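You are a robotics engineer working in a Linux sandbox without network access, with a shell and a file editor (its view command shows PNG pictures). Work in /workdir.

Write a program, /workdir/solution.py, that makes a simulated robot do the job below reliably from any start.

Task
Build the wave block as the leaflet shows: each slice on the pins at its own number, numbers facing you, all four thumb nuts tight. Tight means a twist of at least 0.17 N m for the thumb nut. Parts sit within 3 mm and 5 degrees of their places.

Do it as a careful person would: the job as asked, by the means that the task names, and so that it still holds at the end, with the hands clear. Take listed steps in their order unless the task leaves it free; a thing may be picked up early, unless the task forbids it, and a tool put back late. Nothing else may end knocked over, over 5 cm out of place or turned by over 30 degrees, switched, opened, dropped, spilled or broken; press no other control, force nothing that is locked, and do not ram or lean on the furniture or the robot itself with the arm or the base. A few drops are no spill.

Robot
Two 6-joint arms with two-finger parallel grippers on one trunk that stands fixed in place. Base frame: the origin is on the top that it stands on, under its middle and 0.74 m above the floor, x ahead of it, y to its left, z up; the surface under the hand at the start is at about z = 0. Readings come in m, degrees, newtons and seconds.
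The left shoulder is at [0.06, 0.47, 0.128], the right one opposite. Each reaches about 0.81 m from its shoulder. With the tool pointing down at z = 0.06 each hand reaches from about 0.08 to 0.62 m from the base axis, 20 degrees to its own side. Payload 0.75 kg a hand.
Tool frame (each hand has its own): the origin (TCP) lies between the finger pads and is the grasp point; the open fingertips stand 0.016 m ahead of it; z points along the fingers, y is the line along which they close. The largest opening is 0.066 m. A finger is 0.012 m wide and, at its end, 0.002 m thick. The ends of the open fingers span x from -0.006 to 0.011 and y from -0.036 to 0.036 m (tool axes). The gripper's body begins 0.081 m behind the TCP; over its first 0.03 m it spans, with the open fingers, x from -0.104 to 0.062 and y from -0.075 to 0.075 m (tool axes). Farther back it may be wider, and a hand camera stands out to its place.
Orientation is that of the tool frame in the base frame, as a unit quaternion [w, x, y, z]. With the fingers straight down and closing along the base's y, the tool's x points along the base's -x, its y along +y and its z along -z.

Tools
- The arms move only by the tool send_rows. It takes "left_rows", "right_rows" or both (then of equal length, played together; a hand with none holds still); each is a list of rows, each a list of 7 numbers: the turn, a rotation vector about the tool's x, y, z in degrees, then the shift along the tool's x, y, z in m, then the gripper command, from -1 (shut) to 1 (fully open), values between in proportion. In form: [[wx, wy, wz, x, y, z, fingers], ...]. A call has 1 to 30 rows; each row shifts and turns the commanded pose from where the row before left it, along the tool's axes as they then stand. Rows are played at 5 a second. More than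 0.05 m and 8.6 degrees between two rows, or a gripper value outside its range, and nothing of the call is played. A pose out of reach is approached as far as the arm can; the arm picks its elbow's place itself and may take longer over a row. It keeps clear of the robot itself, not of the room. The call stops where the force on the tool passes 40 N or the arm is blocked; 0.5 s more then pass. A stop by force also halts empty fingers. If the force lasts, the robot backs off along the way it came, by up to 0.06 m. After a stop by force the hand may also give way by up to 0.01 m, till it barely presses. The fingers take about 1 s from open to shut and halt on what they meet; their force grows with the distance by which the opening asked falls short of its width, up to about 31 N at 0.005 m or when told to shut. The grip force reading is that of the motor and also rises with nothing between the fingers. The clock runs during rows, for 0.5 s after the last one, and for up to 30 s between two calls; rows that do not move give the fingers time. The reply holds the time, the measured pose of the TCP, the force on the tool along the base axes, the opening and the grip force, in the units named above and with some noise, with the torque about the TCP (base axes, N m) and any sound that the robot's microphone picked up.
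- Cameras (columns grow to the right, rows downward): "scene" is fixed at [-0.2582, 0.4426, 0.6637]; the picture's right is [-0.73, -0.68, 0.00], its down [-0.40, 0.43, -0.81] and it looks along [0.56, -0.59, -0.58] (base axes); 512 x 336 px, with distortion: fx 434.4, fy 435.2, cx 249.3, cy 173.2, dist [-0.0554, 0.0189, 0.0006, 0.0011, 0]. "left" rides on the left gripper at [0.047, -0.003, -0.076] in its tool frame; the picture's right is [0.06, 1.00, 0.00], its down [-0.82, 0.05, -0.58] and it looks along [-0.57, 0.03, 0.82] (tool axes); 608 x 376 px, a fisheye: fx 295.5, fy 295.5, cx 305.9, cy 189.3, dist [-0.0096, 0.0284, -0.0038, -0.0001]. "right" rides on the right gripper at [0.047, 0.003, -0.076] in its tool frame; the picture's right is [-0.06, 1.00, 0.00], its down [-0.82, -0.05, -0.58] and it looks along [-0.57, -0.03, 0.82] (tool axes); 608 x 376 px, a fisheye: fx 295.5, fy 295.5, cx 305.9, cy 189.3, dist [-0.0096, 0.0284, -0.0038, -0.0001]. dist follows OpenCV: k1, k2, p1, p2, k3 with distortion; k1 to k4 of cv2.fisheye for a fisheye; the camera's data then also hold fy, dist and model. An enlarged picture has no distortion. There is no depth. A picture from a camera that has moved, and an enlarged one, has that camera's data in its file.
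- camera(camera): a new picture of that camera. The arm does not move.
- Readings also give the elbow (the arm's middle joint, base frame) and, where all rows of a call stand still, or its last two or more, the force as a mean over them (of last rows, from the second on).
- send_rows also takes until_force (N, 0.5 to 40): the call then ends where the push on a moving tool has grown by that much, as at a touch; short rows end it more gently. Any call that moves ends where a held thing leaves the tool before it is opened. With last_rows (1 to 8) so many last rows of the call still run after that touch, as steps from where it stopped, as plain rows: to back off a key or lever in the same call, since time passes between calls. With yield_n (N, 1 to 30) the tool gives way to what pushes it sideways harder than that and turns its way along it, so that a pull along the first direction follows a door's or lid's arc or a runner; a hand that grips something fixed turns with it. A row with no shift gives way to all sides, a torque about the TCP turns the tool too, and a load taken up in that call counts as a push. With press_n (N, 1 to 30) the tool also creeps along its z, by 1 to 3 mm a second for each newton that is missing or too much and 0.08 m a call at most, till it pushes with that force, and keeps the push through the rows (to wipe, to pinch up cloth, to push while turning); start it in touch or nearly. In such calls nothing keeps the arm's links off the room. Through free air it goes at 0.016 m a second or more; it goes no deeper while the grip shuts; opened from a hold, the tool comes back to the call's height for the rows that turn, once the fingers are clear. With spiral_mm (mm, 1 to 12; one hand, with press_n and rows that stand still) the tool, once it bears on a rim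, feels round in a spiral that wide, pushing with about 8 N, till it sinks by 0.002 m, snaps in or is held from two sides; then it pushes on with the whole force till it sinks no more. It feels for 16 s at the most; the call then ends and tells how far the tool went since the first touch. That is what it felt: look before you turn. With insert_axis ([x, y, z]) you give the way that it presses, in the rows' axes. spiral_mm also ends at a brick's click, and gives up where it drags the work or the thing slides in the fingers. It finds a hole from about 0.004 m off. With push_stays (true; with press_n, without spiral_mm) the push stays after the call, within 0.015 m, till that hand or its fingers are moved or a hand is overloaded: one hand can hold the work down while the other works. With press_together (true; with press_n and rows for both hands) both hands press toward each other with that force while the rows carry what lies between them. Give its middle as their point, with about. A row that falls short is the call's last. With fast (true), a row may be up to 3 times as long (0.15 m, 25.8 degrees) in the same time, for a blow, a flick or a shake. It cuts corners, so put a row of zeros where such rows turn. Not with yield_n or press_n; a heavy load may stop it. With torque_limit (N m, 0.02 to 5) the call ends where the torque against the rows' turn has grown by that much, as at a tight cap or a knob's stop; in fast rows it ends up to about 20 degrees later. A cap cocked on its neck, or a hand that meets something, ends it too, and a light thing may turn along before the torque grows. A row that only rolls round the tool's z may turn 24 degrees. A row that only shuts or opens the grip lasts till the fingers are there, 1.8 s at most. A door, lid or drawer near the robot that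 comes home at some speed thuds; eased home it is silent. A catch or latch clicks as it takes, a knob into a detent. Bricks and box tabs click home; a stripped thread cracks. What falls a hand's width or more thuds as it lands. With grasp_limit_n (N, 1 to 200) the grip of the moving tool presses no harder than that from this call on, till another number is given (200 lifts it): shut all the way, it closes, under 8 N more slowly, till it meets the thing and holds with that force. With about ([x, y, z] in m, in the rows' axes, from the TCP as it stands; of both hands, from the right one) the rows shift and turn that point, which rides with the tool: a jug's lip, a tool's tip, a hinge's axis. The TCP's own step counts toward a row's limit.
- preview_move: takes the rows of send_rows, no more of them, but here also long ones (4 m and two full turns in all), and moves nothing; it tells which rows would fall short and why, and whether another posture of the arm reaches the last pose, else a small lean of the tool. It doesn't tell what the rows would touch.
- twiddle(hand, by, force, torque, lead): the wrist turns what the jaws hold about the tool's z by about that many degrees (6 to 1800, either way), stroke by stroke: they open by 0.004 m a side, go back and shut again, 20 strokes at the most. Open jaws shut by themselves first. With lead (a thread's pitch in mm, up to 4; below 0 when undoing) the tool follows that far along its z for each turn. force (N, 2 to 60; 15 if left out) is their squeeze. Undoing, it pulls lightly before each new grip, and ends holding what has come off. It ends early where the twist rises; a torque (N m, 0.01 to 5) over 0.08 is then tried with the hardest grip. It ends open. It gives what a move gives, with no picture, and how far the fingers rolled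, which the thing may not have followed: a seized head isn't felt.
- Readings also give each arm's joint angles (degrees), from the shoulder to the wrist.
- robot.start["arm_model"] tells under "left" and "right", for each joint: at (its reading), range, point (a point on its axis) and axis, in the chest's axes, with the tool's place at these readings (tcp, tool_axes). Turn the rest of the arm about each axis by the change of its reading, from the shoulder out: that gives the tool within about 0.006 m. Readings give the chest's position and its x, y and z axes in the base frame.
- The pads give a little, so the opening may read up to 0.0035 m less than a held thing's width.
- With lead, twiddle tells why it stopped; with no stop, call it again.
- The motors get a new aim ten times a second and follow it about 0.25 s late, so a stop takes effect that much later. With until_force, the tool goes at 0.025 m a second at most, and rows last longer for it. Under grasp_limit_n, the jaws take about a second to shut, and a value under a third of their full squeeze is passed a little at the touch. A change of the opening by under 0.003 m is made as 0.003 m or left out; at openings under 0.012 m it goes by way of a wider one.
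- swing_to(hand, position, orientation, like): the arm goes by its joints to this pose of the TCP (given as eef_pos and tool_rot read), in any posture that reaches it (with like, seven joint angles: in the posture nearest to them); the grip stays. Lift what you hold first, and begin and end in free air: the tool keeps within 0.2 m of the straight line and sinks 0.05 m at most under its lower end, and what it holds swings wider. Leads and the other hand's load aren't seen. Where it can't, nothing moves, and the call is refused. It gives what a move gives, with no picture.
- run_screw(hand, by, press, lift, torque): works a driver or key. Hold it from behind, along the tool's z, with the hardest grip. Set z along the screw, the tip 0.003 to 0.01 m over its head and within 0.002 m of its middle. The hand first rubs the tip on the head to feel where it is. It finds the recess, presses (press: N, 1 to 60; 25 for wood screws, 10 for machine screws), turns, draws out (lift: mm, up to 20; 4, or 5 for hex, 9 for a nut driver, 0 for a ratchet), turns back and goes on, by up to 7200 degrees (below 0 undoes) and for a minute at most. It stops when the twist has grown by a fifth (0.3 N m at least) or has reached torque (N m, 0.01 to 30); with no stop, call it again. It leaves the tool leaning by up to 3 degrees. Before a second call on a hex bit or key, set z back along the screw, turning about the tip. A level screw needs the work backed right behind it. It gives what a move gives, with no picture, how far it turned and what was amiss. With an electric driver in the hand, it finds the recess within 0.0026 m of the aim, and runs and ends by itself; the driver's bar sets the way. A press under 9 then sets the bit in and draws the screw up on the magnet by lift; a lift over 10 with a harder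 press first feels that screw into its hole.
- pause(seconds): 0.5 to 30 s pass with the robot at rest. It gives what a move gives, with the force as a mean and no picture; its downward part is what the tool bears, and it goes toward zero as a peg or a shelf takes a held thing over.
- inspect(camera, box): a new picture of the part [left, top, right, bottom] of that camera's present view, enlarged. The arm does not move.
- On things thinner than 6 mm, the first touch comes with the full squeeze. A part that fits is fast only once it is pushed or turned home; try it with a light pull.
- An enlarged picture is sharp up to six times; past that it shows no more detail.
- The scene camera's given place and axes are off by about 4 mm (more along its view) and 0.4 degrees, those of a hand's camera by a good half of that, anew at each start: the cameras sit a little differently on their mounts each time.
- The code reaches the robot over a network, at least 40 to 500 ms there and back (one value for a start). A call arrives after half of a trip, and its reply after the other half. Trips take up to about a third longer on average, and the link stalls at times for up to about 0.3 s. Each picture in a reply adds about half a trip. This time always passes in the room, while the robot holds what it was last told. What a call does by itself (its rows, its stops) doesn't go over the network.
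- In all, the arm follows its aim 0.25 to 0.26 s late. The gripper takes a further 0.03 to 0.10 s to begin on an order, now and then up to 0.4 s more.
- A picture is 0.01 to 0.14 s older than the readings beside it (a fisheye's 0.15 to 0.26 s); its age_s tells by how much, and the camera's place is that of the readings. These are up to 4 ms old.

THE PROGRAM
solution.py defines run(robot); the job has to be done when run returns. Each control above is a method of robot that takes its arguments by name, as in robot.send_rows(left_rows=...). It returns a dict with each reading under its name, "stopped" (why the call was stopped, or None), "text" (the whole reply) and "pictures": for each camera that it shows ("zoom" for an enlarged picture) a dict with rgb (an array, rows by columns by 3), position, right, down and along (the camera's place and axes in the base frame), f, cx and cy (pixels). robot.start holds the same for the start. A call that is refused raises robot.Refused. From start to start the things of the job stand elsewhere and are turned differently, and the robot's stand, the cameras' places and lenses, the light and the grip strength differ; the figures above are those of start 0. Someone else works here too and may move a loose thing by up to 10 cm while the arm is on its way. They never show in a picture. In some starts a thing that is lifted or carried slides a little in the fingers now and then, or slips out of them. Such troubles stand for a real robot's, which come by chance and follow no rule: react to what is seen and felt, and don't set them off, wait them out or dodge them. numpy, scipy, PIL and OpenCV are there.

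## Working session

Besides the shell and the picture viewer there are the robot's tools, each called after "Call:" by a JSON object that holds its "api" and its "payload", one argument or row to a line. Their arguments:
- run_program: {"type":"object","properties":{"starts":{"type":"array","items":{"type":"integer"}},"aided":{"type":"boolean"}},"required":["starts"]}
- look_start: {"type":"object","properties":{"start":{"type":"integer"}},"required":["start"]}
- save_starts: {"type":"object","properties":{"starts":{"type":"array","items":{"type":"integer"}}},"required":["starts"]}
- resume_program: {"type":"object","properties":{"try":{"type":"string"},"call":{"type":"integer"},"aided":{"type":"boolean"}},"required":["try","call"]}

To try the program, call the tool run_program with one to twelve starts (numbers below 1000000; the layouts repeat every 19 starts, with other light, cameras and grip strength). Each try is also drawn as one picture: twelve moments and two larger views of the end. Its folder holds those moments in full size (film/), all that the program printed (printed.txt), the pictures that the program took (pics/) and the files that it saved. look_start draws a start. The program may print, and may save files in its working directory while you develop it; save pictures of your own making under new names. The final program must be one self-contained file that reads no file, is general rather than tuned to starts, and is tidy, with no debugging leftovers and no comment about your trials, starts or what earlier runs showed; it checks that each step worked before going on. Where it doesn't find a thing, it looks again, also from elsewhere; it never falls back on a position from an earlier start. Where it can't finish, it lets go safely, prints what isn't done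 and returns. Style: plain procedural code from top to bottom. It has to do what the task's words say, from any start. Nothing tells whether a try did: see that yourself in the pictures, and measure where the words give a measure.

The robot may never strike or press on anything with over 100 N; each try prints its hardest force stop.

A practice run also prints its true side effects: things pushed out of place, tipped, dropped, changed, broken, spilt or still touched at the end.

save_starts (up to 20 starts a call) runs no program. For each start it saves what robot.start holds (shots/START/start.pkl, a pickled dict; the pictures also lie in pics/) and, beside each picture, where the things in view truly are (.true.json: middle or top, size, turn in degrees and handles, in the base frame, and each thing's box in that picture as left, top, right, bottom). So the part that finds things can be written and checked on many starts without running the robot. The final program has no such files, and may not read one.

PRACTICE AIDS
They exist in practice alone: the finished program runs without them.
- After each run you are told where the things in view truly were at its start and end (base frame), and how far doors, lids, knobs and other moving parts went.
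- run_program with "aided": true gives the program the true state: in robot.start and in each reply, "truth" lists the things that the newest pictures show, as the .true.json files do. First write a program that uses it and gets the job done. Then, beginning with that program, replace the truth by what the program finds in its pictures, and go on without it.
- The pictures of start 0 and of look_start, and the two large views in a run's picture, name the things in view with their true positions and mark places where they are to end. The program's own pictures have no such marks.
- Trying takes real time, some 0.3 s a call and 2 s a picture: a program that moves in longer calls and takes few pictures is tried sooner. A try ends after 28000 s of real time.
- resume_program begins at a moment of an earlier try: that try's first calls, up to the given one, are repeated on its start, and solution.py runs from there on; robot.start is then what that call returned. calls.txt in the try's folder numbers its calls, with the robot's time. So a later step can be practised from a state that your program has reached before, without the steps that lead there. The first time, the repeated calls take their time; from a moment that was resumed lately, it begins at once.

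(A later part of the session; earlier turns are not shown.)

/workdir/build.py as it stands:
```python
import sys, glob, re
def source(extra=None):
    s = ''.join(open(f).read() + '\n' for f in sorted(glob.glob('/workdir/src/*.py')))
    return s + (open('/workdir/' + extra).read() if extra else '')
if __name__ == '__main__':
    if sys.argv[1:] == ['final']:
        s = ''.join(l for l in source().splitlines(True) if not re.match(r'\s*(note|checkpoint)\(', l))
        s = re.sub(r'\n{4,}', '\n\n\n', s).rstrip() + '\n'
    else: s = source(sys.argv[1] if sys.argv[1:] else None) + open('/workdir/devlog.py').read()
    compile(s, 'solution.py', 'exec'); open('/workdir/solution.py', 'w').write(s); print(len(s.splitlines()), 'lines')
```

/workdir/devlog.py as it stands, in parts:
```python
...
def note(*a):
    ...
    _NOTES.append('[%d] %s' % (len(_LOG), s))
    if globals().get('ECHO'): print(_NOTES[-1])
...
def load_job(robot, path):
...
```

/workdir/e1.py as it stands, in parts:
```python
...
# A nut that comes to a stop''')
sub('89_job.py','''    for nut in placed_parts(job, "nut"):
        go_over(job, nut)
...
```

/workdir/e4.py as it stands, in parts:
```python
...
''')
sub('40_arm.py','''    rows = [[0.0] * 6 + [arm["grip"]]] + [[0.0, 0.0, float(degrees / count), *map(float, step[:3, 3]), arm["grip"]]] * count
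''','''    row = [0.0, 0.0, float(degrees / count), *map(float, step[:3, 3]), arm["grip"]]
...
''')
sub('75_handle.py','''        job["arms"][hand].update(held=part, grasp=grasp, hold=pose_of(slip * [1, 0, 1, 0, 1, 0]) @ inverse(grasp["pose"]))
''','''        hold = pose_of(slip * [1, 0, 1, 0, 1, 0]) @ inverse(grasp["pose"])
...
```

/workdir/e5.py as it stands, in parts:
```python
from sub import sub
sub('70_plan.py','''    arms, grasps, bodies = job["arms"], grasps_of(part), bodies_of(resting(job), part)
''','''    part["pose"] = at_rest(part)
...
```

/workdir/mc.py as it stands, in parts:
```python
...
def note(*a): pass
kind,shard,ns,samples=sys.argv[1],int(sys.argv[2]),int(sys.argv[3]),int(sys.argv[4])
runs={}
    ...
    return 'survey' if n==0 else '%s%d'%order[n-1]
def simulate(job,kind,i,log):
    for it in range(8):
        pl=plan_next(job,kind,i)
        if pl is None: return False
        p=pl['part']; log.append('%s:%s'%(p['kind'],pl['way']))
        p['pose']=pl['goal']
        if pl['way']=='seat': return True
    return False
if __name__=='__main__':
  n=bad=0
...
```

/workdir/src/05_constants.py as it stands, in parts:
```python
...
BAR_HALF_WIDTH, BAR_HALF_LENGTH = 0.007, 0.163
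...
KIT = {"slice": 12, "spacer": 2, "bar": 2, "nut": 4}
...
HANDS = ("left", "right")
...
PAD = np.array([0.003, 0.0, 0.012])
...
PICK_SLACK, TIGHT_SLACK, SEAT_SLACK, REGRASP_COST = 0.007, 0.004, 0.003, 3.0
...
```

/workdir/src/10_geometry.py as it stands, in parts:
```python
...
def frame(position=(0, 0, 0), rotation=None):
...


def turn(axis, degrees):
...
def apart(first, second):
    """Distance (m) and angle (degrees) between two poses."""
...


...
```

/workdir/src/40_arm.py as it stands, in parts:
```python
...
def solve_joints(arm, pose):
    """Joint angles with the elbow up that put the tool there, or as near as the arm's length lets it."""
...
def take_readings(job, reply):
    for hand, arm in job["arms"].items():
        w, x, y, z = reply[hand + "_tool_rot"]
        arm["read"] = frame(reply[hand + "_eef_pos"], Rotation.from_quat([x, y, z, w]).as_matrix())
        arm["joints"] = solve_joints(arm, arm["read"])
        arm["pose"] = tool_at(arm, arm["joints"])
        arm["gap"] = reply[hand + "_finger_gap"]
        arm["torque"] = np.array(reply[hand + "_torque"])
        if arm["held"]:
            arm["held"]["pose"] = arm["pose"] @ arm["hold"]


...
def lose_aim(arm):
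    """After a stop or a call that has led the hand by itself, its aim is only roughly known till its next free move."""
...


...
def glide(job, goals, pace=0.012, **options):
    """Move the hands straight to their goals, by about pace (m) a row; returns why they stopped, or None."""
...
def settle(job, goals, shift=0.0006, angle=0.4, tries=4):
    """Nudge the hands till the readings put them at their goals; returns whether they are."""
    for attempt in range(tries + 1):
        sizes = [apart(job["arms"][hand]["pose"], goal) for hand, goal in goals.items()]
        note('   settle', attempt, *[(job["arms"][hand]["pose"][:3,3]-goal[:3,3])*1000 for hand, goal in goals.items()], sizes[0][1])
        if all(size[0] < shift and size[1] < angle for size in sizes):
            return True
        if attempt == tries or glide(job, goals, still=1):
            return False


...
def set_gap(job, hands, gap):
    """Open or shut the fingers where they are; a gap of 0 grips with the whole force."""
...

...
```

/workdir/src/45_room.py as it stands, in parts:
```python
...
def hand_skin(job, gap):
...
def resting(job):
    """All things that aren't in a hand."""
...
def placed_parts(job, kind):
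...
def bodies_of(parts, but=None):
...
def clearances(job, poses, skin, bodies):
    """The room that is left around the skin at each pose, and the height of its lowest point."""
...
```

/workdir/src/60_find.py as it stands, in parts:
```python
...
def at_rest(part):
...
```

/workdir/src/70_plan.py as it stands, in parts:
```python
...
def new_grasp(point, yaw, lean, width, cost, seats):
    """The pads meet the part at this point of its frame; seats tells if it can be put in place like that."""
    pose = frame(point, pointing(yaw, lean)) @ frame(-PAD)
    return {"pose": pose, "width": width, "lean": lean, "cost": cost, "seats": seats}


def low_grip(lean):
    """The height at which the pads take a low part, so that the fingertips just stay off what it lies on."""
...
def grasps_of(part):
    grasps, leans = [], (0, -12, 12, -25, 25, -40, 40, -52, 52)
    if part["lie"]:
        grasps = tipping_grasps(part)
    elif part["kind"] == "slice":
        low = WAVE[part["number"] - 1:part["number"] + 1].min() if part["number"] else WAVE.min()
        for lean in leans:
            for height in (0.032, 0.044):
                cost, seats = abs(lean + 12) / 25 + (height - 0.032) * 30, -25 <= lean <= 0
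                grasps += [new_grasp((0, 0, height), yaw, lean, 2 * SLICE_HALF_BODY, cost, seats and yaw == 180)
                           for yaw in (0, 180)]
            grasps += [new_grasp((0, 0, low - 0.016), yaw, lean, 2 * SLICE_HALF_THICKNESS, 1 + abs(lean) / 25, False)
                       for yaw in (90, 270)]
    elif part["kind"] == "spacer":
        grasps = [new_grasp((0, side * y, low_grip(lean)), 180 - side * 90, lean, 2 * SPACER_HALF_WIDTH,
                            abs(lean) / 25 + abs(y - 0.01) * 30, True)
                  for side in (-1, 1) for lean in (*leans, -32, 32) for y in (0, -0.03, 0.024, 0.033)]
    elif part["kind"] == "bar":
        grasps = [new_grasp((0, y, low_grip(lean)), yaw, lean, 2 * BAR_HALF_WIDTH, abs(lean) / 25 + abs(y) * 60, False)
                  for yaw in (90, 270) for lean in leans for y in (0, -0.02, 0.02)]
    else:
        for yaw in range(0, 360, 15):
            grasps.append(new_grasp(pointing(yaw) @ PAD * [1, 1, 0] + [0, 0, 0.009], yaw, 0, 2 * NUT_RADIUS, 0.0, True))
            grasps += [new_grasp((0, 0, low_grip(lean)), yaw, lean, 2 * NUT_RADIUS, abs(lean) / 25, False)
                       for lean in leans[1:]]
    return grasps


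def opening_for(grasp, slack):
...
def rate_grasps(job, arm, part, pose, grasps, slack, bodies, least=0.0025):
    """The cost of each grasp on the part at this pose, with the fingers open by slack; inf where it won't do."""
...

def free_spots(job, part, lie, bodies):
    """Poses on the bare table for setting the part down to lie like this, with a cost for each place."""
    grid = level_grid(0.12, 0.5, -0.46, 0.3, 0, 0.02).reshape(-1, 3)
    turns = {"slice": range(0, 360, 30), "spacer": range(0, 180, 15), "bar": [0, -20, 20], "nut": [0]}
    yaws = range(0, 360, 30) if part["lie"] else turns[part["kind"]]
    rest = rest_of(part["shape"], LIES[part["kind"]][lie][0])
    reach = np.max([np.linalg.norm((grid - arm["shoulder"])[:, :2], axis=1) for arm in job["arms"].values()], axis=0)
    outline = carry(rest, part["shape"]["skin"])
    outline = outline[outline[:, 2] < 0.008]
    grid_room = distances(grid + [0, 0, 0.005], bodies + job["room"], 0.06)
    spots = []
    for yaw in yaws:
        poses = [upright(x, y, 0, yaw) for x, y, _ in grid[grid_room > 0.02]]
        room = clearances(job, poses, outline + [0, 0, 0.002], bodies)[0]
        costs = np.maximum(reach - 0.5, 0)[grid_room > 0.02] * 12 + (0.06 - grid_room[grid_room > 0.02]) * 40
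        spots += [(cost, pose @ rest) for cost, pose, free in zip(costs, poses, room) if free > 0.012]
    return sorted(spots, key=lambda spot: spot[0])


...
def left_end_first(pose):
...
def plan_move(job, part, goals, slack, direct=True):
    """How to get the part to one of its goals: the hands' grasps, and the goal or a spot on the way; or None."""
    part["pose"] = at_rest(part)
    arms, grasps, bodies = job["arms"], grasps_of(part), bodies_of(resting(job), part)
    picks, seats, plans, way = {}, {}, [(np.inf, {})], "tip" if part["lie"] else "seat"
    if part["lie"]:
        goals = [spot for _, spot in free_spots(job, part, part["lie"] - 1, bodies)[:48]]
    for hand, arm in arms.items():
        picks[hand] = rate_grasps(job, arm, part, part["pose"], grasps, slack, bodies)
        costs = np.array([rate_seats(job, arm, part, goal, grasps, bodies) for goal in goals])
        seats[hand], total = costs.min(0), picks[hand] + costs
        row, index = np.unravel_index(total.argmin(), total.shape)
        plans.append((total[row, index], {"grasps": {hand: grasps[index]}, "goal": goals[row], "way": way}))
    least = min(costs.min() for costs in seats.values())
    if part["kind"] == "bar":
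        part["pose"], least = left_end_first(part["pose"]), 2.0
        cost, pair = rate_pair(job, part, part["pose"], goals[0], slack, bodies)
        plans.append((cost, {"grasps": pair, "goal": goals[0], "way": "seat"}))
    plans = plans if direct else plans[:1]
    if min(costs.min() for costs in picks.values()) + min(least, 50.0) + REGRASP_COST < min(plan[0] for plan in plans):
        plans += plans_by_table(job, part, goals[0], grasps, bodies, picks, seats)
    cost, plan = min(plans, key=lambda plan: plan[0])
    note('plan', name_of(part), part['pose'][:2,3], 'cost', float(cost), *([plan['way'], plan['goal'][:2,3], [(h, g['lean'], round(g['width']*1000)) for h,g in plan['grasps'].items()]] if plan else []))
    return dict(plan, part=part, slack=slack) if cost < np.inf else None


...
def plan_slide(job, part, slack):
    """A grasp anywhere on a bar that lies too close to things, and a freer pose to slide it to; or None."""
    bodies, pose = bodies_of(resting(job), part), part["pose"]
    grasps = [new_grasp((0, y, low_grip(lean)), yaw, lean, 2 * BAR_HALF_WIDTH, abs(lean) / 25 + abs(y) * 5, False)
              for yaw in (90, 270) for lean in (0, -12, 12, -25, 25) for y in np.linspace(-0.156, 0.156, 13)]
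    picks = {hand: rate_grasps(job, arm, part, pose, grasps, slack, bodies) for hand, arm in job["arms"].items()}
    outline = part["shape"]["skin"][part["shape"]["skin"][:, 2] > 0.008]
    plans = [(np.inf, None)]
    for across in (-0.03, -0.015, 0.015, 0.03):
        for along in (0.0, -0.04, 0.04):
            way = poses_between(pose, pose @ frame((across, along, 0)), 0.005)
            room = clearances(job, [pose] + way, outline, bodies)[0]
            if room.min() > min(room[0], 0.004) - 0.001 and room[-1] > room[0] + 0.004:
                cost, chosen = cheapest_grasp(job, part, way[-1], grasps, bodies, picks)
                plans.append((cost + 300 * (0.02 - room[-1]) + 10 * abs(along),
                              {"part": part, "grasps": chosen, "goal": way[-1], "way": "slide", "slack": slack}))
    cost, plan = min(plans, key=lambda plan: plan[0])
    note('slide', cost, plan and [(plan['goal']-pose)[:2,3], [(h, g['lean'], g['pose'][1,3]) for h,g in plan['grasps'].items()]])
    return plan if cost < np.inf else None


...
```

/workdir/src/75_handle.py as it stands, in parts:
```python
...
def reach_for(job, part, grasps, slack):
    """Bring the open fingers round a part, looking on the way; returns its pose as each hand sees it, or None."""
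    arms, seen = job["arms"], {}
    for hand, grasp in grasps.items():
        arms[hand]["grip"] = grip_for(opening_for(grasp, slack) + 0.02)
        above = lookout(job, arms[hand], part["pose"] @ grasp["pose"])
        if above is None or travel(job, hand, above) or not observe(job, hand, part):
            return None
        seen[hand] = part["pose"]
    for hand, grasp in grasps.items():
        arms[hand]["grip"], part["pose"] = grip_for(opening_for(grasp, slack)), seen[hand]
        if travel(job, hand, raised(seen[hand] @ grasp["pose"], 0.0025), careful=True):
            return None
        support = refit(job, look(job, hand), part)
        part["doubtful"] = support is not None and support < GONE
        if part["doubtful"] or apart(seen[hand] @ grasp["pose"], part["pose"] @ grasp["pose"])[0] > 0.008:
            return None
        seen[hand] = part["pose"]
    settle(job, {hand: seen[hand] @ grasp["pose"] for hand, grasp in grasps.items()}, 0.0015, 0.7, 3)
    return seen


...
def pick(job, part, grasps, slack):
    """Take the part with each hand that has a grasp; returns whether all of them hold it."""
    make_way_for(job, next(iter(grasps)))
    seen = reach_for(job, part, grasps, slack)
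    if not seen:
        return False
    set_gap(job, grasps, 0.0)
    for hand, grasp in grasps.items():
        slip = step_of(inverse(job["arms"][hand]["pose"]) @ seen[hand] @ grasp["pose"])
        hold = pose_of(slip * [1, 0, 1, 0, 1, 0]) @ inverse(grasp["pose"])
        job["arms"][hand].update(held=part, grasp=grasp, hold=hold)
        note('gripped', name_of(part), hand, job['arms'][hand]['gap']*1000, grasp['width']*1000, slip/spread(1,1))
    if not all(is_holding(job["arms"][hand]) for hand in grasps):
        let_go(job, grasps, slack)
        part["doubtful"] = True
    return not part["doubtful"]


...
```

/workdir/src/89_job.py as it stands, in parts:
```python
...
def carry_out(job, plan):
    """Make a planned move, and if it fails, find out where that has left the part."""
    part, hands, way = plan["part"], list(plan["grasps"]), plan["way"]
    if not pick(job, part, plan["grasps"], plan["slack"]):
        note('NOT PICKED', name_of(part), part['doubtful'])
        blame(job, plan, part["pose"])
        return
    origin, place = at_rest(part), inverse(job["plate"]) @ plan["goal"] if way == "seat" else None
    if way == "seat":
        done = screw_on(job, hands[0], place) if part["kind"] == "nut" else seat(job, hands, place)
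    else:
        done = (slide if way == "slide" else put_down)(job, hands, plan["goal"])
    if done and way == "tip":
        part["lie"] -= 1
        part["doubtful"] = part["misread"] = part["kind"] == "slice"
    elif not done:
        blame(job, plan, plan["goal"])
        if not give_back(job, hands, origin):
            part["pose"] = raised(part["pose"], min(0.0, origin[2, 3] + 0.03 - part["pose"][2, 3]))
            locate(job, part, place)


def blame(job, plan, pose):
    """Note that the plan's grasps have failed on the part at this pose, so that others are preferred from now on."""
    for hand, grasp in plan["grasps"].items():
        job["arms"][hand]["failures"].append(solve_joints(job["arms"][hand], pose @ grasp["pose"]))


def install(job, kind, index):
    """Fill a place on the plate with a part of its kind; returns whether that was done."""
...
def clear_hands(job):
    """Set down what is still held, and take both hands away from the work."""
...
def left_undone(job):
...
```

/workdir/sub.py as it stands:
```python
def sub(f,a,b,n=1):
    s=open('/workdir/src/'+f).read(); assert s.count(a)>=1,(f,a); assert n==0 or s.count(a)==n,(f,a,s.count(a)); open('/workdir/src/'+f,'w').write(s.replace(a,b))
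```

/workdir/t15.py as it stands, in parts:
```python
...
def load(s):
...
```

```bash
cd /workdir; grep -n -B14 -A6 "^\[432\] gripped" runs/024_start170/notes.txt | cut -c1-170; python3 t33.py runs/024_start170 426 436 left | cut -c1-200; cat > t57.py <<'E'
import glob,pickle,re,numpy as np
out=[]
for d in sorted(glob.glob('runs/02[24]_*')):
    L=pickle.load(open(d+'/log.pkl','rb'))['log']
    for l in open(d+'/notes.txt'):
        if 'settle' in l:
            c=int(l[1:l.find(']')]); 
            for k in range(c-1,c-4,-1):
                e=L[k]
                if e['call']=='send_rows': break
            for h in ('left','right'):
                if h+'_rows' in e['args']: out.append((e['reply'][h+'_wrist_force'][2],d,h,l.strip()[:80]))
out.sort(reverse=True); print(len(out)); [print(o) for o in out[:14]]; print(np.percentile([o[0] for o in out],[0.1,1,50,99,99.9]))
E
python3 t57.py
```

```text
387-[421]   seated a bar [ 0.06  0.5   0.58 -0.32 -0.38  0.17] 0.73 114
388-[421] checkpoint bar0
389-[421] plan a bar [ 0.34 -0.1 ] cost inf
390-[421] plan a bar [ 0.34 -0.1 ] cost inf
391-[421] slide 4.49 [array([0.02997214, 0.00129253]), [('left', -12, np.float64(0.1555604974876117))]]
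392-[424]   refit a bar [ 2.09 -8.28 -0.2 ] 0.03 0.80 130 127
393-[425]    settle 0 [ 0.17  1.99 -1.89] 0.31
394-[426]    settle 1 [-0.89  0.77 -0.8 ] 0.51
395-[428]   refit a bar [ 0.25  0.17 -0.19] 0.02 0.76 125 125
396-[428]    settle 0 [ 0.45 -1.2  10.31] 0.54
397-[429]    settle 1 [ 0.59 -1.24 10.34] 0.65
398-[430]    settle 2 [ 0.65 -1.09 10.3 ] 0.97
399-[431]    settle 3 [ 0.77 -1.17 10.29] 1.07
400-[432] stopped: stopped in row 1 (left hand): the force on the tool passed its limit at 48 N (the readings are from after the stop); the commanded pose is now the mea
401:[432] gripped a bar left 21.50 14.00 [ 3.64 -1.59  9.96  0.32  1.09  0.02]
402-[433] NOT PICKED a bar True
403-[442]   again a bar 0.94 4 [0.66 4.72 1.23]
404-[442] checkpoint again
405-[442] plan a bar [ 0.34 -0.11] cost inf
406-[442] plan a bar [ 0.34 -0.11] cost inf
407-[442] slide 6.81 [array([ 0.03196412, -0.0384486 ]), [('right', 12, np.float64(-0.16142938309201452))]]
426 708.8 2 cmd [-0.7 -0.8  0. ] [-3.4  1.6 -8.8] g-0.33 {} -> [329.3  42.8  49.1] [-3.5  5.  -3.3] [-0.12 -0.08  0.  ] 21.7 0.1 
427 710.1 3 cmd [1.2 0.7 0.2] [11.6 -5.6 41.1] g-0.33 {} -> [330.2  41.   27.1] [-2.   5.1 18.1] [ 0.26  0.48 -0.12] 22.5 2.2 
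428 camera
429 711.5 2 cmd [-0.2  0.3 -0. ] [ 1.6 -1.2  6.1] g-0.33 {} -> [330.3  40.9  27.2] [-3.9  8.  23.6] [ 0.24  0.63 -0.15] 22.7 2.9 
430 712.7 2 cmd [ 0.1  0.3 -0.1] [ 1.9 -0.4  4.9] g-0.33 {} -> [330.3  41.   27.2] [-5.4 11.9 31.2] [ 0.28  0.76 -0.2 ] 23.0 4.8 
431 713.8 2 cmd [-0.   0.1 -0.1] [-0.3  0.7  3. ] g-0.33 {} -> [330.4  40.9  27.2] [-11.1  18.8  29.2] [ 0.01  0.59 -0.25] 23.2 4.6 
432 714.7 1 cmd [0. 0. 0.] [0. 0. 0.] g-1.00 {} -> [331.2  40.9  27.4] [ 2.  -0.7  0.3] [-0.08 -0.15  0.01] 21.5 0.0 stopped in row 1 (left hand): 
433 715.6 1 cmd [0. 0. 0.] [0. 0. 0.] g-0.33 {} -> [331.   40.9  27.4] [ 2.5 -2.4  1.2] [-0.09 -0.1   0.01] 21.5 0.1 
434 720.9 22 cmd [-11.1  17.5 -89.4] [ 335.2  315.6 -264.1] g-0.33 {} -> [331.  483.  269.3] [7.1 0.1 2.6] [-0.04 -0.13 -0.04] 21.5 0.1 
435 send_rows
436 camera
4515
(31.2, 'runs/024_start170', 'left', '[430]    settle 2 [ 0.65 -1.09 10.3 ] 0.97')
(29.2, 'runs/024_start170', 'left', '[431]    settle 3 [ 0.77 -1.17 10.29] 1.07')
(23.6, 'runs/024_start170', 'left', '[429]    settle 1 [ 0.59 -1.24 10.34] 0.65')
(18.1, 'runs/024_start170', 'left', '[428]    settle 0 [ 0.45 -1.2  10.31] 0.54')
(16.6, 'runs/022_start132', 'left', '[446]    settle 3 [-0.    0.91  1.65] 0.50')
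(15.3, 'runs/022_start132', 'left', '[445]    settle 2 [-0.21  1.01  1.65] 0.19')
(11.3, 'runs/022_start98', 'right', '[406]    settle 1 [-1.18  1.37  2.08] 0.48')
(9.9, 'runs/022_start142', 'left', '[721]    settle 1 [-1.79  2.86 -2.5 ] 0.61')
(9.8, 'runs/022_start142', 'left', '[722]    settle 2 [-0.58  2.03 -2.07] 0.88')
(9.3, 'runs/022_start136', 'right', '[463]    settle 3 [0.05 1.05 1.88] 0.27')
(8.8, 'runs/022_start98', 'right', '[407]    settle 2 [-1.18  1.27  2.08] 0.48')
(8.5, 'runs/022_start98', 'right', '[408]    settle 3 [-1.18  1.37  2.08] 0.48')
(6.0, 'runs/022_start137', 'right', '[332]    settle 0 [-4.55 -3.76 -9.63] 1.17')
(5.5, 'runs/022_start98', 'right', '[63]    settle 1 [ 0.13 -0.13  0.07] 0.23')
[-6.1486 -5.1     0.6     4.5    15.9318]
```

```bash
cd /workdir; grep -n "force" devlog.py; cat > ed1.py <<'E'
from sub import sub
sub('70_plan.py','''    return {"pose": pose, "width": width, "lean": lean, "cost": cost, "seats": seats}
''','''    return {"pose": pose, "width": width, "lean": lean, "side": 0, "cost": cost, "seats": seats}


def with_side_leans(grasps):
    """These grasps on a low part, and dearer ones for which the hand comes leaning sideways, as beside the leaflet."""
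    return [dict(grasp, side=side, cost=grasp["cost"] + abs(side) / 3) for side in (0, -12, 12) for grasp in grasps]


def approach_of(grasp):
    """A grasp with the pose at which the hand comes to it; the part rolls into line with the pads as they shut."""
    lift = abs(math.sin(math.radians(grasp["side"]))) * (grasp["width"] / 2 + TIGHT_SLACK)
    return dict(grasp, pose=grasp["pose"] @ frame(PAD - [0, 0, lift], turn("x", grasp["side"])) @ frame(-PAD))
''')
sub('70_plan.py','''                       for lean in leans[1:]]
    return grasps
''','''                       for lean in leans[1:]]
    return with_side_leans(grasps) if part["kind"] in ("spacer", "bar") else grasps
''')
sub('70_plan.py','''def free_spots(job''','''def rate_picks(job, part, grasps, slack, bodies):
    """For each hand, the cost of each grasp on the part where it lies."""
    approaches = [approach_of(grasp) for grasp in grasps]
    return {hand: rate_grasps(job, job["arms"][hand], part, part["pose"], approaches, slack, bodies) for hand in HANDS}


def free_spots(job''')
sub('70_plan.py','''    picks, seats, plans, way = {}, {}, [(np.inf, {})], "tip" if part["lie"] else "seat"
''','''    picks = rate_picks(job, part, grasps, slack, bodies)
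    seats, plans, way = {}, [(np.inf, {})], "tip" if part["lie"] else "seat"
''')
sub('70_plan.py','''        picks[hand] = rate_grasps(job, arm, part, part["pose"], grasps, slack, bodies)
''','')
sub('70_plan.py','''        part["pose"], least = left_end_first(part["pose"]), 2.0
        cost, pair''','''        least = 2.0
        cost, pair''')
sub('70_plan.py','''    part["pose"] = at_rest(part)
    arms, grasps''','''    part["pose"] = left_end_first(at_rest(part)) if part["kind"] == "bar" else at_rest(part)
    arms, grasps''')
sub('70_plan.py','''    grasps = [new_grasp((0, y, low_grip(lean)), yaw, lean, 2 * BAR_HALF_WIDTH, abs(lean) / 25 + abs(y) * 5, False)
              for yaw in (90, 270) for lean in (0, -12, 12, -25, 25) for y in np.linspace(-0.156, 0.156, 13)]
    picks = {hand: rate_grasps(job, arm, part, pose, grasps, slack, bodies) for hand, arm in job["arms"].items()}
''','''    grasps = [new_grasp((0, y, low_grip(lean)), yaw, lean, 2 * BAR_HALF_WIDTH, abs(lean) / 25 + abs(y) * 5, False)
              for yaw in (90, 270) for lean in (0, -12, 12, -25, 25) for y in np.linspace(-0.156, 0.156, 13)]
    grasps = with_side_leans(grasps)
    picks = rate_picks(job, part, grasps, slack, bodies)
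''')
sub('70_plan.py','''[(h, g['lean'], round(g['width']*1000))''','''[(h, g['lean'], g['side'], round(g['width']*1000))''')
sub('70_plan.py','''[(h, g['lean'], g['pose'][1,3])''','''[(h, g['lean'], g['side'], float(g['pose'][1,3]))''')
sub('75_handle.py','''        seen[hand] = part["pose"]
    for hand, grasp in grasps.items():
        arms[hand]["grip"], part["pose"]''','''        seen[hand], skin = part["pose"], hand_skin(job, opening_for(grasp, slack))
        if clearances(job, [part["pose"] @ grasp["pose"]], skin, bodies_of(resting(job), part))[0][0] < 0:
            note('no room any more')
            return None
    for hand, grasp in grasps.items():
        arms[hand]["grip"], part["pose"]''')
sub('75_handle.py','''    settle(job, {hand: seen[hand] @ grasp["pose"] for hand, grasp in grasps.items()}, 0.0015, 0.7, 3)
    return seen
''','''    tools = {hand: seen[hand] @ grasp["pose"] for hand, grasp in grasps.items()}
    settle(job, tools, 0.0015, 0.7, 3)
    return seen if all(apart(arms[hand]["pose"], tool)[0] < 0.005 for hand, tool in tools.items()) else None
''')
sub('75_handle.py','''    seen = reach_for(job, part, grasps, slack)
    if not seen:
        return False
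    set_gap(job, grasps, 0.0)
''','''    seen = reach_for(job, part, {hand: approach_of(grasp) for hand, grasp in grasps.items()}, slack)
    if not seen:
        return False
    set_gap(job, grasps, 0.0)
''')
sub('89_job.py','''        blame(job, plan, part["pose"])
''','''        blame(job, {hand: part["pose"] @ approach_of(grasp)["pose"] for hand, grasp in plan["grasps"].items()})
''')
sub('89_job.py','''        blame(job, plan, plan["goal"])
''','''        blame(job, {hand: plan["goal"] @ grasp["pose"] for hand, grasp in plan["grasps"].items()})
''')
sub('89_job.py','''def blame(job, plan, pose):
    """Note that the plan's grasps have failed on the part at this pose, so that others are preferred from now on."""
    for hand, grasp in plan["grasps"].items():
        job["arms"][hand]["failures"].append(solve_joints(job["arms"][hand], pose @ grasp["pose"]))
''','''def blame(job, tools):
    """Note that the hands have failed at these poses, so that others are preferred from now on."""
    for hand, tool in tools.items():
        job["arms"][hand]["failures"].append(solve_joints(job["arms"][hand], tool))
''')
sub('40_arm.py','''        arm["torque"] = np.array(reply[hand + "_torque"])
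''','''        arm["force"], arm["torque"] = np.array(reply[hand + "_wrist_force"]), np.array(reply[hand + "_torque"])
''')
sub('40_arm.py','''    """Nudge the hands till the readings put them at their goals; returns whether they are."""''','''    """Nudge the hands till they are at their goals or one bears on something; returns whether they are there."""''')
sub('40_arm.py','''        if attempt == tries or glide(job, goals, still=1):''','''        if attempt == tries or max(job["arms"][hand]["force"][2] for hand in goals) > 12 or glide(job, goals, still=1):''')
E
python3 ed1.py; cat devlog.py
```

```text
32:    for hand, arm in job["arms"].items(): arm["force"] = np.array(reply.get(hand + "_mean force", reply[hand + "_wrist_force"]))

# ======== development wrapper (not part of the final program)
import pickle as _pickle, time as _time, traceback as _tb
_LOG = []; _NOTES = []
def lens_rays(lens, pixels):
    a = (pixels[..., 0] - lens["cx"]) / lens["f"]
    b = (pixels[..., 1] - lens["cy"]) / lens.get("fy", lens["f"])
    if lens.get("model") != "fisheye":
        return unit(np.stack([a, b, np.ones_like(a)], -1))
    bent = np.hypot(a, b) + 1e-12
    angle, k = bent, lens["dist"]
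    for _ in range(6):
        square = angle * angle
        angle = bent / (1 + square * (k[0] + square * (k[1] + square * (k[2] + square * k[3]))))
    return np.stack([a * np.sin(angle) / bent, b * np.sin(angle) / bent, np.cos(angle)], -1)


def ground_points(view, pixels, height):
    """Where the rays through these pixels meet a level plane."""
    rays = lens_rays(view["lens"], np.asarray(pixels, float)) @ view["pose"][:3, :3].T
    eye = view["pose"][:3, 3]
    return eye + rays * ((height - eye[2]) / np.minimum(rays[..., 2], -1e-3))[..., None]


def name_of(part):
    return f"slice {part['number']}" if part["number"] else f"a {part['kind']}"


_take = take_readings
def take_readings(job, reply):
    _take(job, reply)
    for hand, arm in job["arms"].items(): arm["force"] = np.array(reply.get(hand + "_mean force", reply[hand + "_wrist_force"]))
def note(*a):
    s = ' '.join(np.array2string(np.asarray(x), precision=2, suppress_small=True, max_line_width=200) if isinstance(x, (np.ndarray, tuple)) else ('%.2f' % x if isinstance(x, float) else str(x)) for x in a)
    _NOTES.append('[%d] %s' % (len(_LOG), s))
    if globals().get('ECHO'): print(_NOTES[-1])
    else: open('notes.txt', 'a').write(_NOTES[-1] + '\n')
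def _strip(r):
    e = dict(r); e['pictures'] = {c: {a: b for a, b in p.items() if a != 'rgb'} for c, p in r['pictures'].items()}; e['text'] = r.get('text', '')[-600:]
    return e
class _Spy:
    def __init__(s, robot): s._r = robot; s.start = robot.start; s.Refused = robot.Refused
    def __getattr__(s, name):
        def f(**k):
            try: r = getattr(s._r, name)(**k)
            except s.Refused as e:
                _LOG.append({'call': name, 'args': k, 'refused': str(e)}); note('REFUSED', name, str(e)[:200]); raise
            _LOG.append({'call': name, 'args': k, 'reply': _strip(r), 'real': _time.time(), 'cpu': _time.process_time()})
            if r.get('stopped'): note('stopped:', str(r['stopped'])[:150])
            return r
        return f
def checkpoint(job, name):
    note('checkpoint', name)
    if not globals().get('ECHO'): _pickle.dump({k: v for k, v in job.items() if k not in ('robot', 'views')}, open('job_%s_%d.pkl' % (name, len(_LOG)), 'wb'))
_run = run
def run(robot):
    t0 = _time.time()
    try: _run(_Spy(robot))
    except Exception: print(_tb.format_exc()[-900:]); note(_tb.format_exc())
    finally:
        _pickle.dump({'log': _LOG, 'start': _strip(robot.start)}, open('log.pkl', 'wb'))
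        print('calls', len(_LOG), 'real', int(_time.time() - t0), 'cpu', int(_time.process_time()))
def load_job(robot, path):
    job = _pickle.load(open(path, 'rb')); job['robot'] = robot; job['views'] = []; take_readings(job, robot.start); return job
```

```bash
cd /workdir; python3 - <<'E'
s=open('devlog.py').read()
a=s.index('_take = take_readings'); b=s.index('def note(*a)')
open('devlog.py','w').write(s[:a]+s[b:])
from sub import sub
sub('40_arm.py','''    for attempt in range(tries + 1):
        sizes = [apart(job["arms"][hand]["pose"], goal) for hand, goal in goals.items()]
''','''    pairs = [(job["arms"][hand], goal) for hand, goal in goals.items()]
    for attempt in range(tries + 1):
        sizes = [apart(arm["pose"], goal) for arm, goal in pairs]
''')
sub('40_arm.py','''        if attempt == tries or max(job["arms"][hand]["force"][2] for hand in goals) > 12 or glide(job, goals, still=1):''','''        bearing = any(arm["force"][2] > 12 and arm["pose"][2, 3] > goal[2, 3] for arm, goal in pairs)
        if attempt == tries or bearing or glide(job, goals, still=1):''')
E
python3 build.py final; python3 unused.py; python3 build.py; cat > mc2.py <<'E'
exec(open('mc.py').read().split("kind,shard")[0])
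exec('def simulate'+open('mc.py').read().split('def simulate')[1].split("if __name__")[0].replace("log.append('%s:%s'%(p['kind'],pl['way']))","log.append('%s:%s%s'%(p['kind'],pl['way'],[(h,g['lean'],g['side']) for h,g in pl['grasps'].items()])+str(pl['slack']))"))
for f in sys.argv[1:]:
    job,kind,i=pickle.load(open(f,'rb')); log=[]; t0=time.time(); ok=simulate(job,kind,i,log); print(f,ok,log,round(time.time()-t0,1),flush=True)
E
python3 mc2.py mc/*.pkl
```

```text
2407 lines
unused fn run
lines 2407 >120: 0 max 120
once:  hand out of reach; once:  if undone else ; once: _eef_pos; once: _finger_gap; once: _tool_rot; once: _torque; once: _wrist_force; once: a nut not tight; once: a nut perhaps not all the way down; once: along; once: arm_model; once: chest axes; once: chest position; once: down; once: ij; once: point; once: rgb; once: stable; once: table; once: text; 2517 lines
mc/bar_0_1_0.pkl True ["bar:table[('right', 0, 12)]0.007", "bar:seat[('left', 0, 0), ('right', 0, 0)]0.007"] 4.4
mc/bar_4_1_1.pkl True ["bar:table[('right', 0, 12)]0.007", "bar:seat[('left', 0, 0), ('right', 0, 0)]0.007"] 5.0
mc/bar_5_1_0.pkl True ["bar:table[('right', 0, 12)]0.007", "bar:seat[('left', 0, 0), ('right', 0, 0)]0.007"] 4.8
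mc/spacer_0_1_7.pkl True ["spacer:seat[('right', 25, -12)]0.007"] 1.0
mc/spacer_10_1_0.pkl True ["spacer:seat[('right', 25, 12)]0.007"] 1.1
mc/spacer_10_1_1.pkl True ["spacer:seat[('right', 25, 12)]0.007"] 1.1
mc/spacer_10_1_7.pkl True ["spacer:seat[('right', 25, -12)]0.007"] 1.0
mc/spacer_11_1_1.pkl True ["spacer:seat[('right', 25, 12)]0.007"] 1.0
mc/spacer_11_1_4.pkl True ["spacer:seat[('right', 25, 12)]0.007"] 0.9
mc/spacer_11_1_7.pkl True ["spacer:seat[('right', 25, 12)]0.007"] 1.0
mc/spacer_1_1_6.pkl True ["spacer:seat[('right', 25, -12)]0.007"] 1.0
mc/spacer_2_1_1.pkl True ["spacer:seat[('right', 25, 12)]0.007"] 0.8
mc/spacer_2_1_3.pkl True ["spacer:seat[('right', 25, -12)]0.007"] 0.8
mc/spacer_4_1_2.pkl True ["spacer:table[('right', 12, 12)]0.007", "spacer:seat[('right', 25, 0)]0.007"] 1.1
mc/spacer_4_1_6.pkl True ["spacer:seat[('right', 25, 12)]0.007"] 0.9
mc/spacer_4_1_7.pkl True ["spacer:seat[('right', 25, 12)]0.007"] 0.9
```

```bash
cd /workdir; cat x11.py; ls runs/024_start154/*.pkl; tail -22 runs/024_start154/notes.txt | cut -c1-170
```

```text
def run(robot):
    import glob, pickle
    best=None
    for d in ('114','131','139'):
        f=glob.glob('/workdir/runs/022_start%s/job_bar1_*.pkl'%d)[0]
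        j=pickle.load(open(f,'rb'))
        e=np.abs(j['arms']['left']['read'][:3,3]-robot.start['left_eef_pos']).sum()+np.abs(j['arms']['right']['read'][:3,3]-robot.start['right_eef_pos']).sum()
        if best is None or e<best[0]: best=e,f
    print(best)
    job=load_job(robot,best[1])
    for a in job['arms'].values(): lose_aim(a)
    for index in range(4):
        if not install(job,'nut',index): note('GAVE UP'); break
    for again in (False, True, True):
        for nut in placed_parts(job, "nut"):
            if not (again and nut["tight"]):
                go_over(job, nut)
    clear_hands(job); print(left_undone(job))
runs/024_start154/job_again_398.pkl
runs/024_start154/job_again_418.pkl
runs/024_start154/job_slice0_76.pkl
runs/024_start154/job_slice10_349.pkl
runs/024_start154/job_slice11_367.pkl
runs/024_start154/job_slice1_108.pkl
runs/024_start154/job_slice2_127.pkl
runs/024_start154/job_slice3_162.pkl
runs/024_start154/job_slice4_182.pkl
runs/024_start154/job_slice5_203.pkl
runs/024_start154/job_slice6_240.pkl
runs/024_start154/job_slice7_259.pkl
runs/024_start154/job_slice8_292.pkl
runs/024_start154/job_slice9_314.pkl
runs/024_start154/job_spacer0_387.pkl
runs/024_start154/job_survey_56.pkl
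runs/024_start154/log.pkl
[398] checkpoint again
[398] plan a spacer [ 0.49 -0.18] cost inf
[398] plan a spacer [ 0.49 -0.18] cost inf
[398] plan a bar [ 0.42 -0.13] cost 8.49 table [ 0.12 -0.12] [('right', 0, 14)]
[400]   refit a bar [-1.37  2.   -0.58] -0.05 0.90 77 96
[400]   refit a spacer [-0.74  0.57 -0.62] 0.16 0.88 73 74
[400]   refit a bar [-1.31  0.96 -0.44] -0.08 0.93 66 67
[401]    settle 0 [-0.43 -0.45 -0.19] 0.14
[403]   refit a bar [-0.23  1.02 -0.4 ] -0.03 0.93 66 65
[403]    settle 0 [-0.45 -0.43  2.78] 0.48
[404]    settle 1 [-0.24  0.08 -0.83] 0.24
[405] gripped a bar right 13.50 14.00 [ 0.27  0.09 -0.73  0.23 -0.04  0.05]
[407]   hold [-0.02  1.4  -0.51  0.    0.07 -0.14] 0.95 62 [0 0 0]
[409] put a bar [-1.06  0.33 -0.45] [-0.4 -1.2  8.6]
[410] plan a spacer [ 0.49 -0.18] cost inf
[410] plan a spacer [ 0.49 -0.18] cost inf
[418]   again a bar 0.96 3 [ 1.27 -1.43  0.15]
[418]   again a spacer 0.88 4 [ 0.5  -0.48  0.54]
[418] search_again [ 0.49 -0.18] False 4 [('a spacer', 0, [0.49, -0.177], 0.88)]
[418] checkpoint again
[418] plan a spacer [ 0.49 -0.18] cost inf
[418] plan a spacer [ 0.49 -0.18] cost inf
```

```bash
cd /workdir; cat > x12.py <<'E'
def resume_job(robot):
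    import glob, pickle
    best=None
    for f in open('/workdir/resume_from.txt').read().split():
        j=pickle.load(open('/workdir/'+f,'rb'))
        e=sum(np.abs(j['arms'][h]['read'][:3,3]-robot.start[h+'_eef_pos']).sum() for h in HANDS)
        if best is None or e<best[0]: best=e,f
    print(best)
    job=load_job(robot,'/workdir/'+best[1])
    for a in job['arms'].values(): lose_aim(a)
    return job
def run(robot):
    job=resume_job(robot)
    for kind, index in [(kind, index) for kind, count in KIT.items() for index in range(count)]:
        if len(placed_parts(job, kind)) > index: continue
        if kind=='nut': break
        if not install(job, kind, index): note('GAVE UP'); break
    clear_hands(job); print(left_undone(job))
E
echo runs/024_start154/job_again_398.pkl runs/024_start170/job_bar0_421.pkl > resume_from.txt; python3 build.py x12.py
```

```text
2535 lines
```

Call:
{"api": "resume_program", "payload": {
  "try": "024_start154",
  "call": 398
}}

```text
start 154: the program ran to its end; ended at 799 s after 78 calls; force stops 0; side effects: none; picture: runs/025_start154/film.png
truly, at the start (base frame, m): contour slice middle [0.327, -0.443, 0.036], turned -124.0 degrees; contour slice middle [0.262, 0.236, 0.039], turned -89.0 degrees; contour slice middle [0.466, -0.471, 0.039], turned -95.0 degrees; contour slice middle [0.507, 0.15, 0.038], turned -104.0 degrees; contour slice middle [0.446, -0.351, 0.035], turned -87.0 degrees; contour slice middle [0.227, 0.096, 0.031], turned -108.0 degrees; contour slice middle [0.381, 0.259, 0.028], turned -88.0 degrees; contour slice middle [0.428, -0.428, 0.029], turned -99.0 degrees; contour slice middle [0.254, 0.165, 0.033], turned -120.0 degrees; contour slice middle [0.25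, -0.368, 0.038], turned -85.0 degrees; contour slice middle [0.464, 0.104, 0.043], turned -84.0 degrees; contour slice middle [0.35, -0.348, 0.046], turned -104.0 degrees; spacer block middle [0.471, 0.001, 0.008], turned 3.0 degrees; clamp bar middle [0.368, -0.13, 0.008], turned -89.0 degrees; spacer block middle [0.474, -0.258, 0.008], turned 0.0 degrees; clamp bar middle [0.415, -0.133, 0.008], turned -85.0 degrees
truly, at the end (base frame, m): contour slice middle [0.275, -0.04, 0.05], turned -90.0 degrees; contour slice middle [0.275, -0.059, 0.053], turned -90.0 degrees; contour slice middle [0.275, -0.078, 0.053], turned -90.0 degrees; contour slice middle [0.275, -0.097, 0.052], turned -90.0 degrees; contour slice middle [0.275, -0.116, 0.049], turned -90.0 degrees; contour slice middle [0.275, -0.135, 0.045], turned -90.0 degrees; contour slice middle [0.275, -0.154, 0.042], turned -90.0 degrees; contour slice middle [0.275, -0.173, 0.043], turned -90.0 degrees; contour slice middle [0.275, -0.192, 0.047], turned -90.0 degrees; contour slice middle [0.275, -0.211, 0.052], turned -90.0 degrees; contour slice middle [0.275, -0.23, 0.057], turned -90.0 degrees; contour slice middle [0.275, -0.249, 0.06], turned -90.0 degrees; spacer block middle [0.275, 0.004, 0.022], turned 90.0 degrees; clamp bar middle [0.244, -0.144, 0.037], turned -90.0 degrees; spacer block middle [0.274, -0.295, 0.022], turned 90.0 degrees; clamp bar middle [0.305, -0.144, 0.037], turned -90.0 degrees
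(np.float64(0.0012000000000001176), 'runs/024_start154/job_again_398.pkl')
['4 of the nuts not in place']
calls 78 real 187 cpu 11
```

```bash
cd /workdir; head -30 runs/025_start154/notes.txt | cut -c1-170; python3 t33.py runs/025_start154 1 12 right | cut -c1-190; ls runs/025_start154/pics | head -8; cat t41.py
```

```text
[0] plan a spacer [ 0.49 -0.18] cost 14.38 seat [ 0.28 -0.29] [('right', 25, -12, 22)]
[3]   refit a bar [-0.33 -1.22 -0.58] 0.09 0.85 51 74
[3]   refit a spacer [ 0.11 -0.93  0.52] 0.21 0.81 92 94
[4]    settle 0 [-2.49  0.92 -1.59] 0.59
[5]    settle 1 [0.88 0.81 1.02] 0.15
[7]   refit a spacer [ 0.26 -0.09  0.56] 0.05 0.71 78 80
[7]    settle 0 [-0.57  0.07  1.33] 0.10
[8] gripped a spacer right 21.90 21.80 [-0.98  2.44  4.22 11.99 -0.06 -0.04]
[9]    settle 0 [ 1.   -1.47  0.67] 0.41
[11]   hold [ 0.31  0.7  -0.76 -0.09  0.07  1.53] 0.82 48 [0 0 0]
[11]   plate [-0.3   0.11 -0.48 -0.08 -0.22 -0.01] 0.67 428
[12]   off [ 18.83   0.32 -40.33   0.08  -0.01  -0.12]
[13]   off [ 16.88   0.09 -37.62  -0.08   0.1    0.09]
[14]   enter [-5.08  0.8   0.8   2.8 ]
[15]   down [-0.24  2.8  -0.9  10.5 ]
[16]   hold [-0.16 -0.44  0.72  0.32  0.04 -0.46] 0.86 41 [0 0 0]
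[19]   plate [-0.39  0.1  -0.51 -0.16 -0.12  0.06] 0.64 549
[19]   seated a spacer [ 0.06  0.32  0.13 -0.93  0.08  0.12] 0.83 86
[19] checkpoint spacer1
[19] plan a bar [ 0.37 -0.13] cost 7.12 seat [ 0.25 -0.14] [('left', 0, 0, 14), ('right', -12, 0, 14)]
[22]   refit a bar [ 0.18 -0.99 -0.31] -0.17 0.87 158 166
[22]   refit a bar [-0.31 -1.23 -0.25] -0.02 0.93 166 166
[24]   refit a bar [ 0.12  3.04 -1.06] -0.03 0.87 153 166
[24]   refit a bar [ 0.16  2.74 -0.97] -0.13 0.90 127 127
[25]    settle 0 [-1.55 -0.9  -0.33] 0.24
[27]   refit a bar [ 0.3  -0.13 -0.32] 0.05 0.89 80 82
[28]    settle 0 [-0.57 -0.32  2.17] 0.24
[29]    settle 1 [-0.59  0.08  0.36] 0.27
[31]   refit a bar [-0.22  0.02 -0.78] 0.03 0.84 126 126
[31]    settle 0 [-1.27 -0.17  1.15] [-0.    0.36  3.68] 0.41
1 675.0 30 cmd [ -3.1 -12.3 200.5] [-8.5 20.1 79.8] g0.69 {} -> [ 480.4 -230.8  122.5] [ 8.7  2.7 -0.6] [-0.02  0.14  0.04] 56.1 0.2 
2 677.2 7 cmd [ 1.1 -0.7  7.2] [-36.8 -16.9  78.4] g0.69 {} -> [ 478.3 -229.9   52.5] [1.1 0.2 3.7] [-0.05  0.15  0.05] 56.1 0.0 
3 camera
4 679.1 4 cmd [-1.2  0.5 -1.1] [17.1  8.8  0.5] g0.08 {} -> [ 482.5 -216.8   54.7] [-7.7 -4.3  0.6] [0.03 0.16 0.07] 36.0 0.1 
5 680.3 2 cmd [-1.7  0.7 -0. ] [  4.5   7.1 -13. ] g0.08 {} -> [ 485.9 -216.9   57.3] [-4.  -0.5 -3.2] [ 0.06 -0.16 -0.07] 36.0 0.1 
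6 681.6 3 cmd [ 2.1 -1.   0.5] [-23.4 -17.   42.8] g0.08 {} -> [ 484.6 -217.5   22.8] [1.6 1.3 3.1] [-0.06  0.11  0.07] 36.0 0.0 
7 camera
8 683.1 1 cmd [0. 0. 0.] [0. 0. 0.] g-1.00 {} -> [ 484.4 -217.    22.6] [1.4 0.4 4.6] [-0.07  0.16  0.06] 21.9 25.0 
9 688.0 20 cmd [ 40.2   8.  -87.1] [  89.2 -145.6 -132.3] g-1.00 {} -> [ 316.9 -297.7  157.4] [3.4 1.1 1.1] [ 0.1  -0.13 -0.07] 21.3 24.3 
10 689.7 5 cmd [-0.3  0.5  0.1] [-30.6   3.4  64.9] g-1.00 {} -> [ 316.5 -296.    88.1] [2.6 0.8 2.7] [-0.12  0.11  0.05] 21.3 24.6 
11 camera
12 691.4 2 cmd [-0.6  0.5  1.9] [-2.8 -0.4  4.1] g-1.00 {} -> [ 316.8 -295.8   83. ] [0.9 0.2 4. ] [-0.1   0.13  0.08] 21.3 24.8 
445_right.json
445_right.png
448_right.json
448_right.png
452_right.json
452_right.png
456_right.json
456_right.png
exec(open('dev.py').read())
R=Replay(sys.argv[1]); fs=[R.log[int(i)-1]['file'] for i in sys.argv[4:]]; mont(fs,'v/m.png',int(sys.argv[2]),float(sys.argv[3]))
```

```bash
cd /workdir; python3 t41.py runs/025_start154 3 0.8 3 7 11
```

```text
(no output)
```

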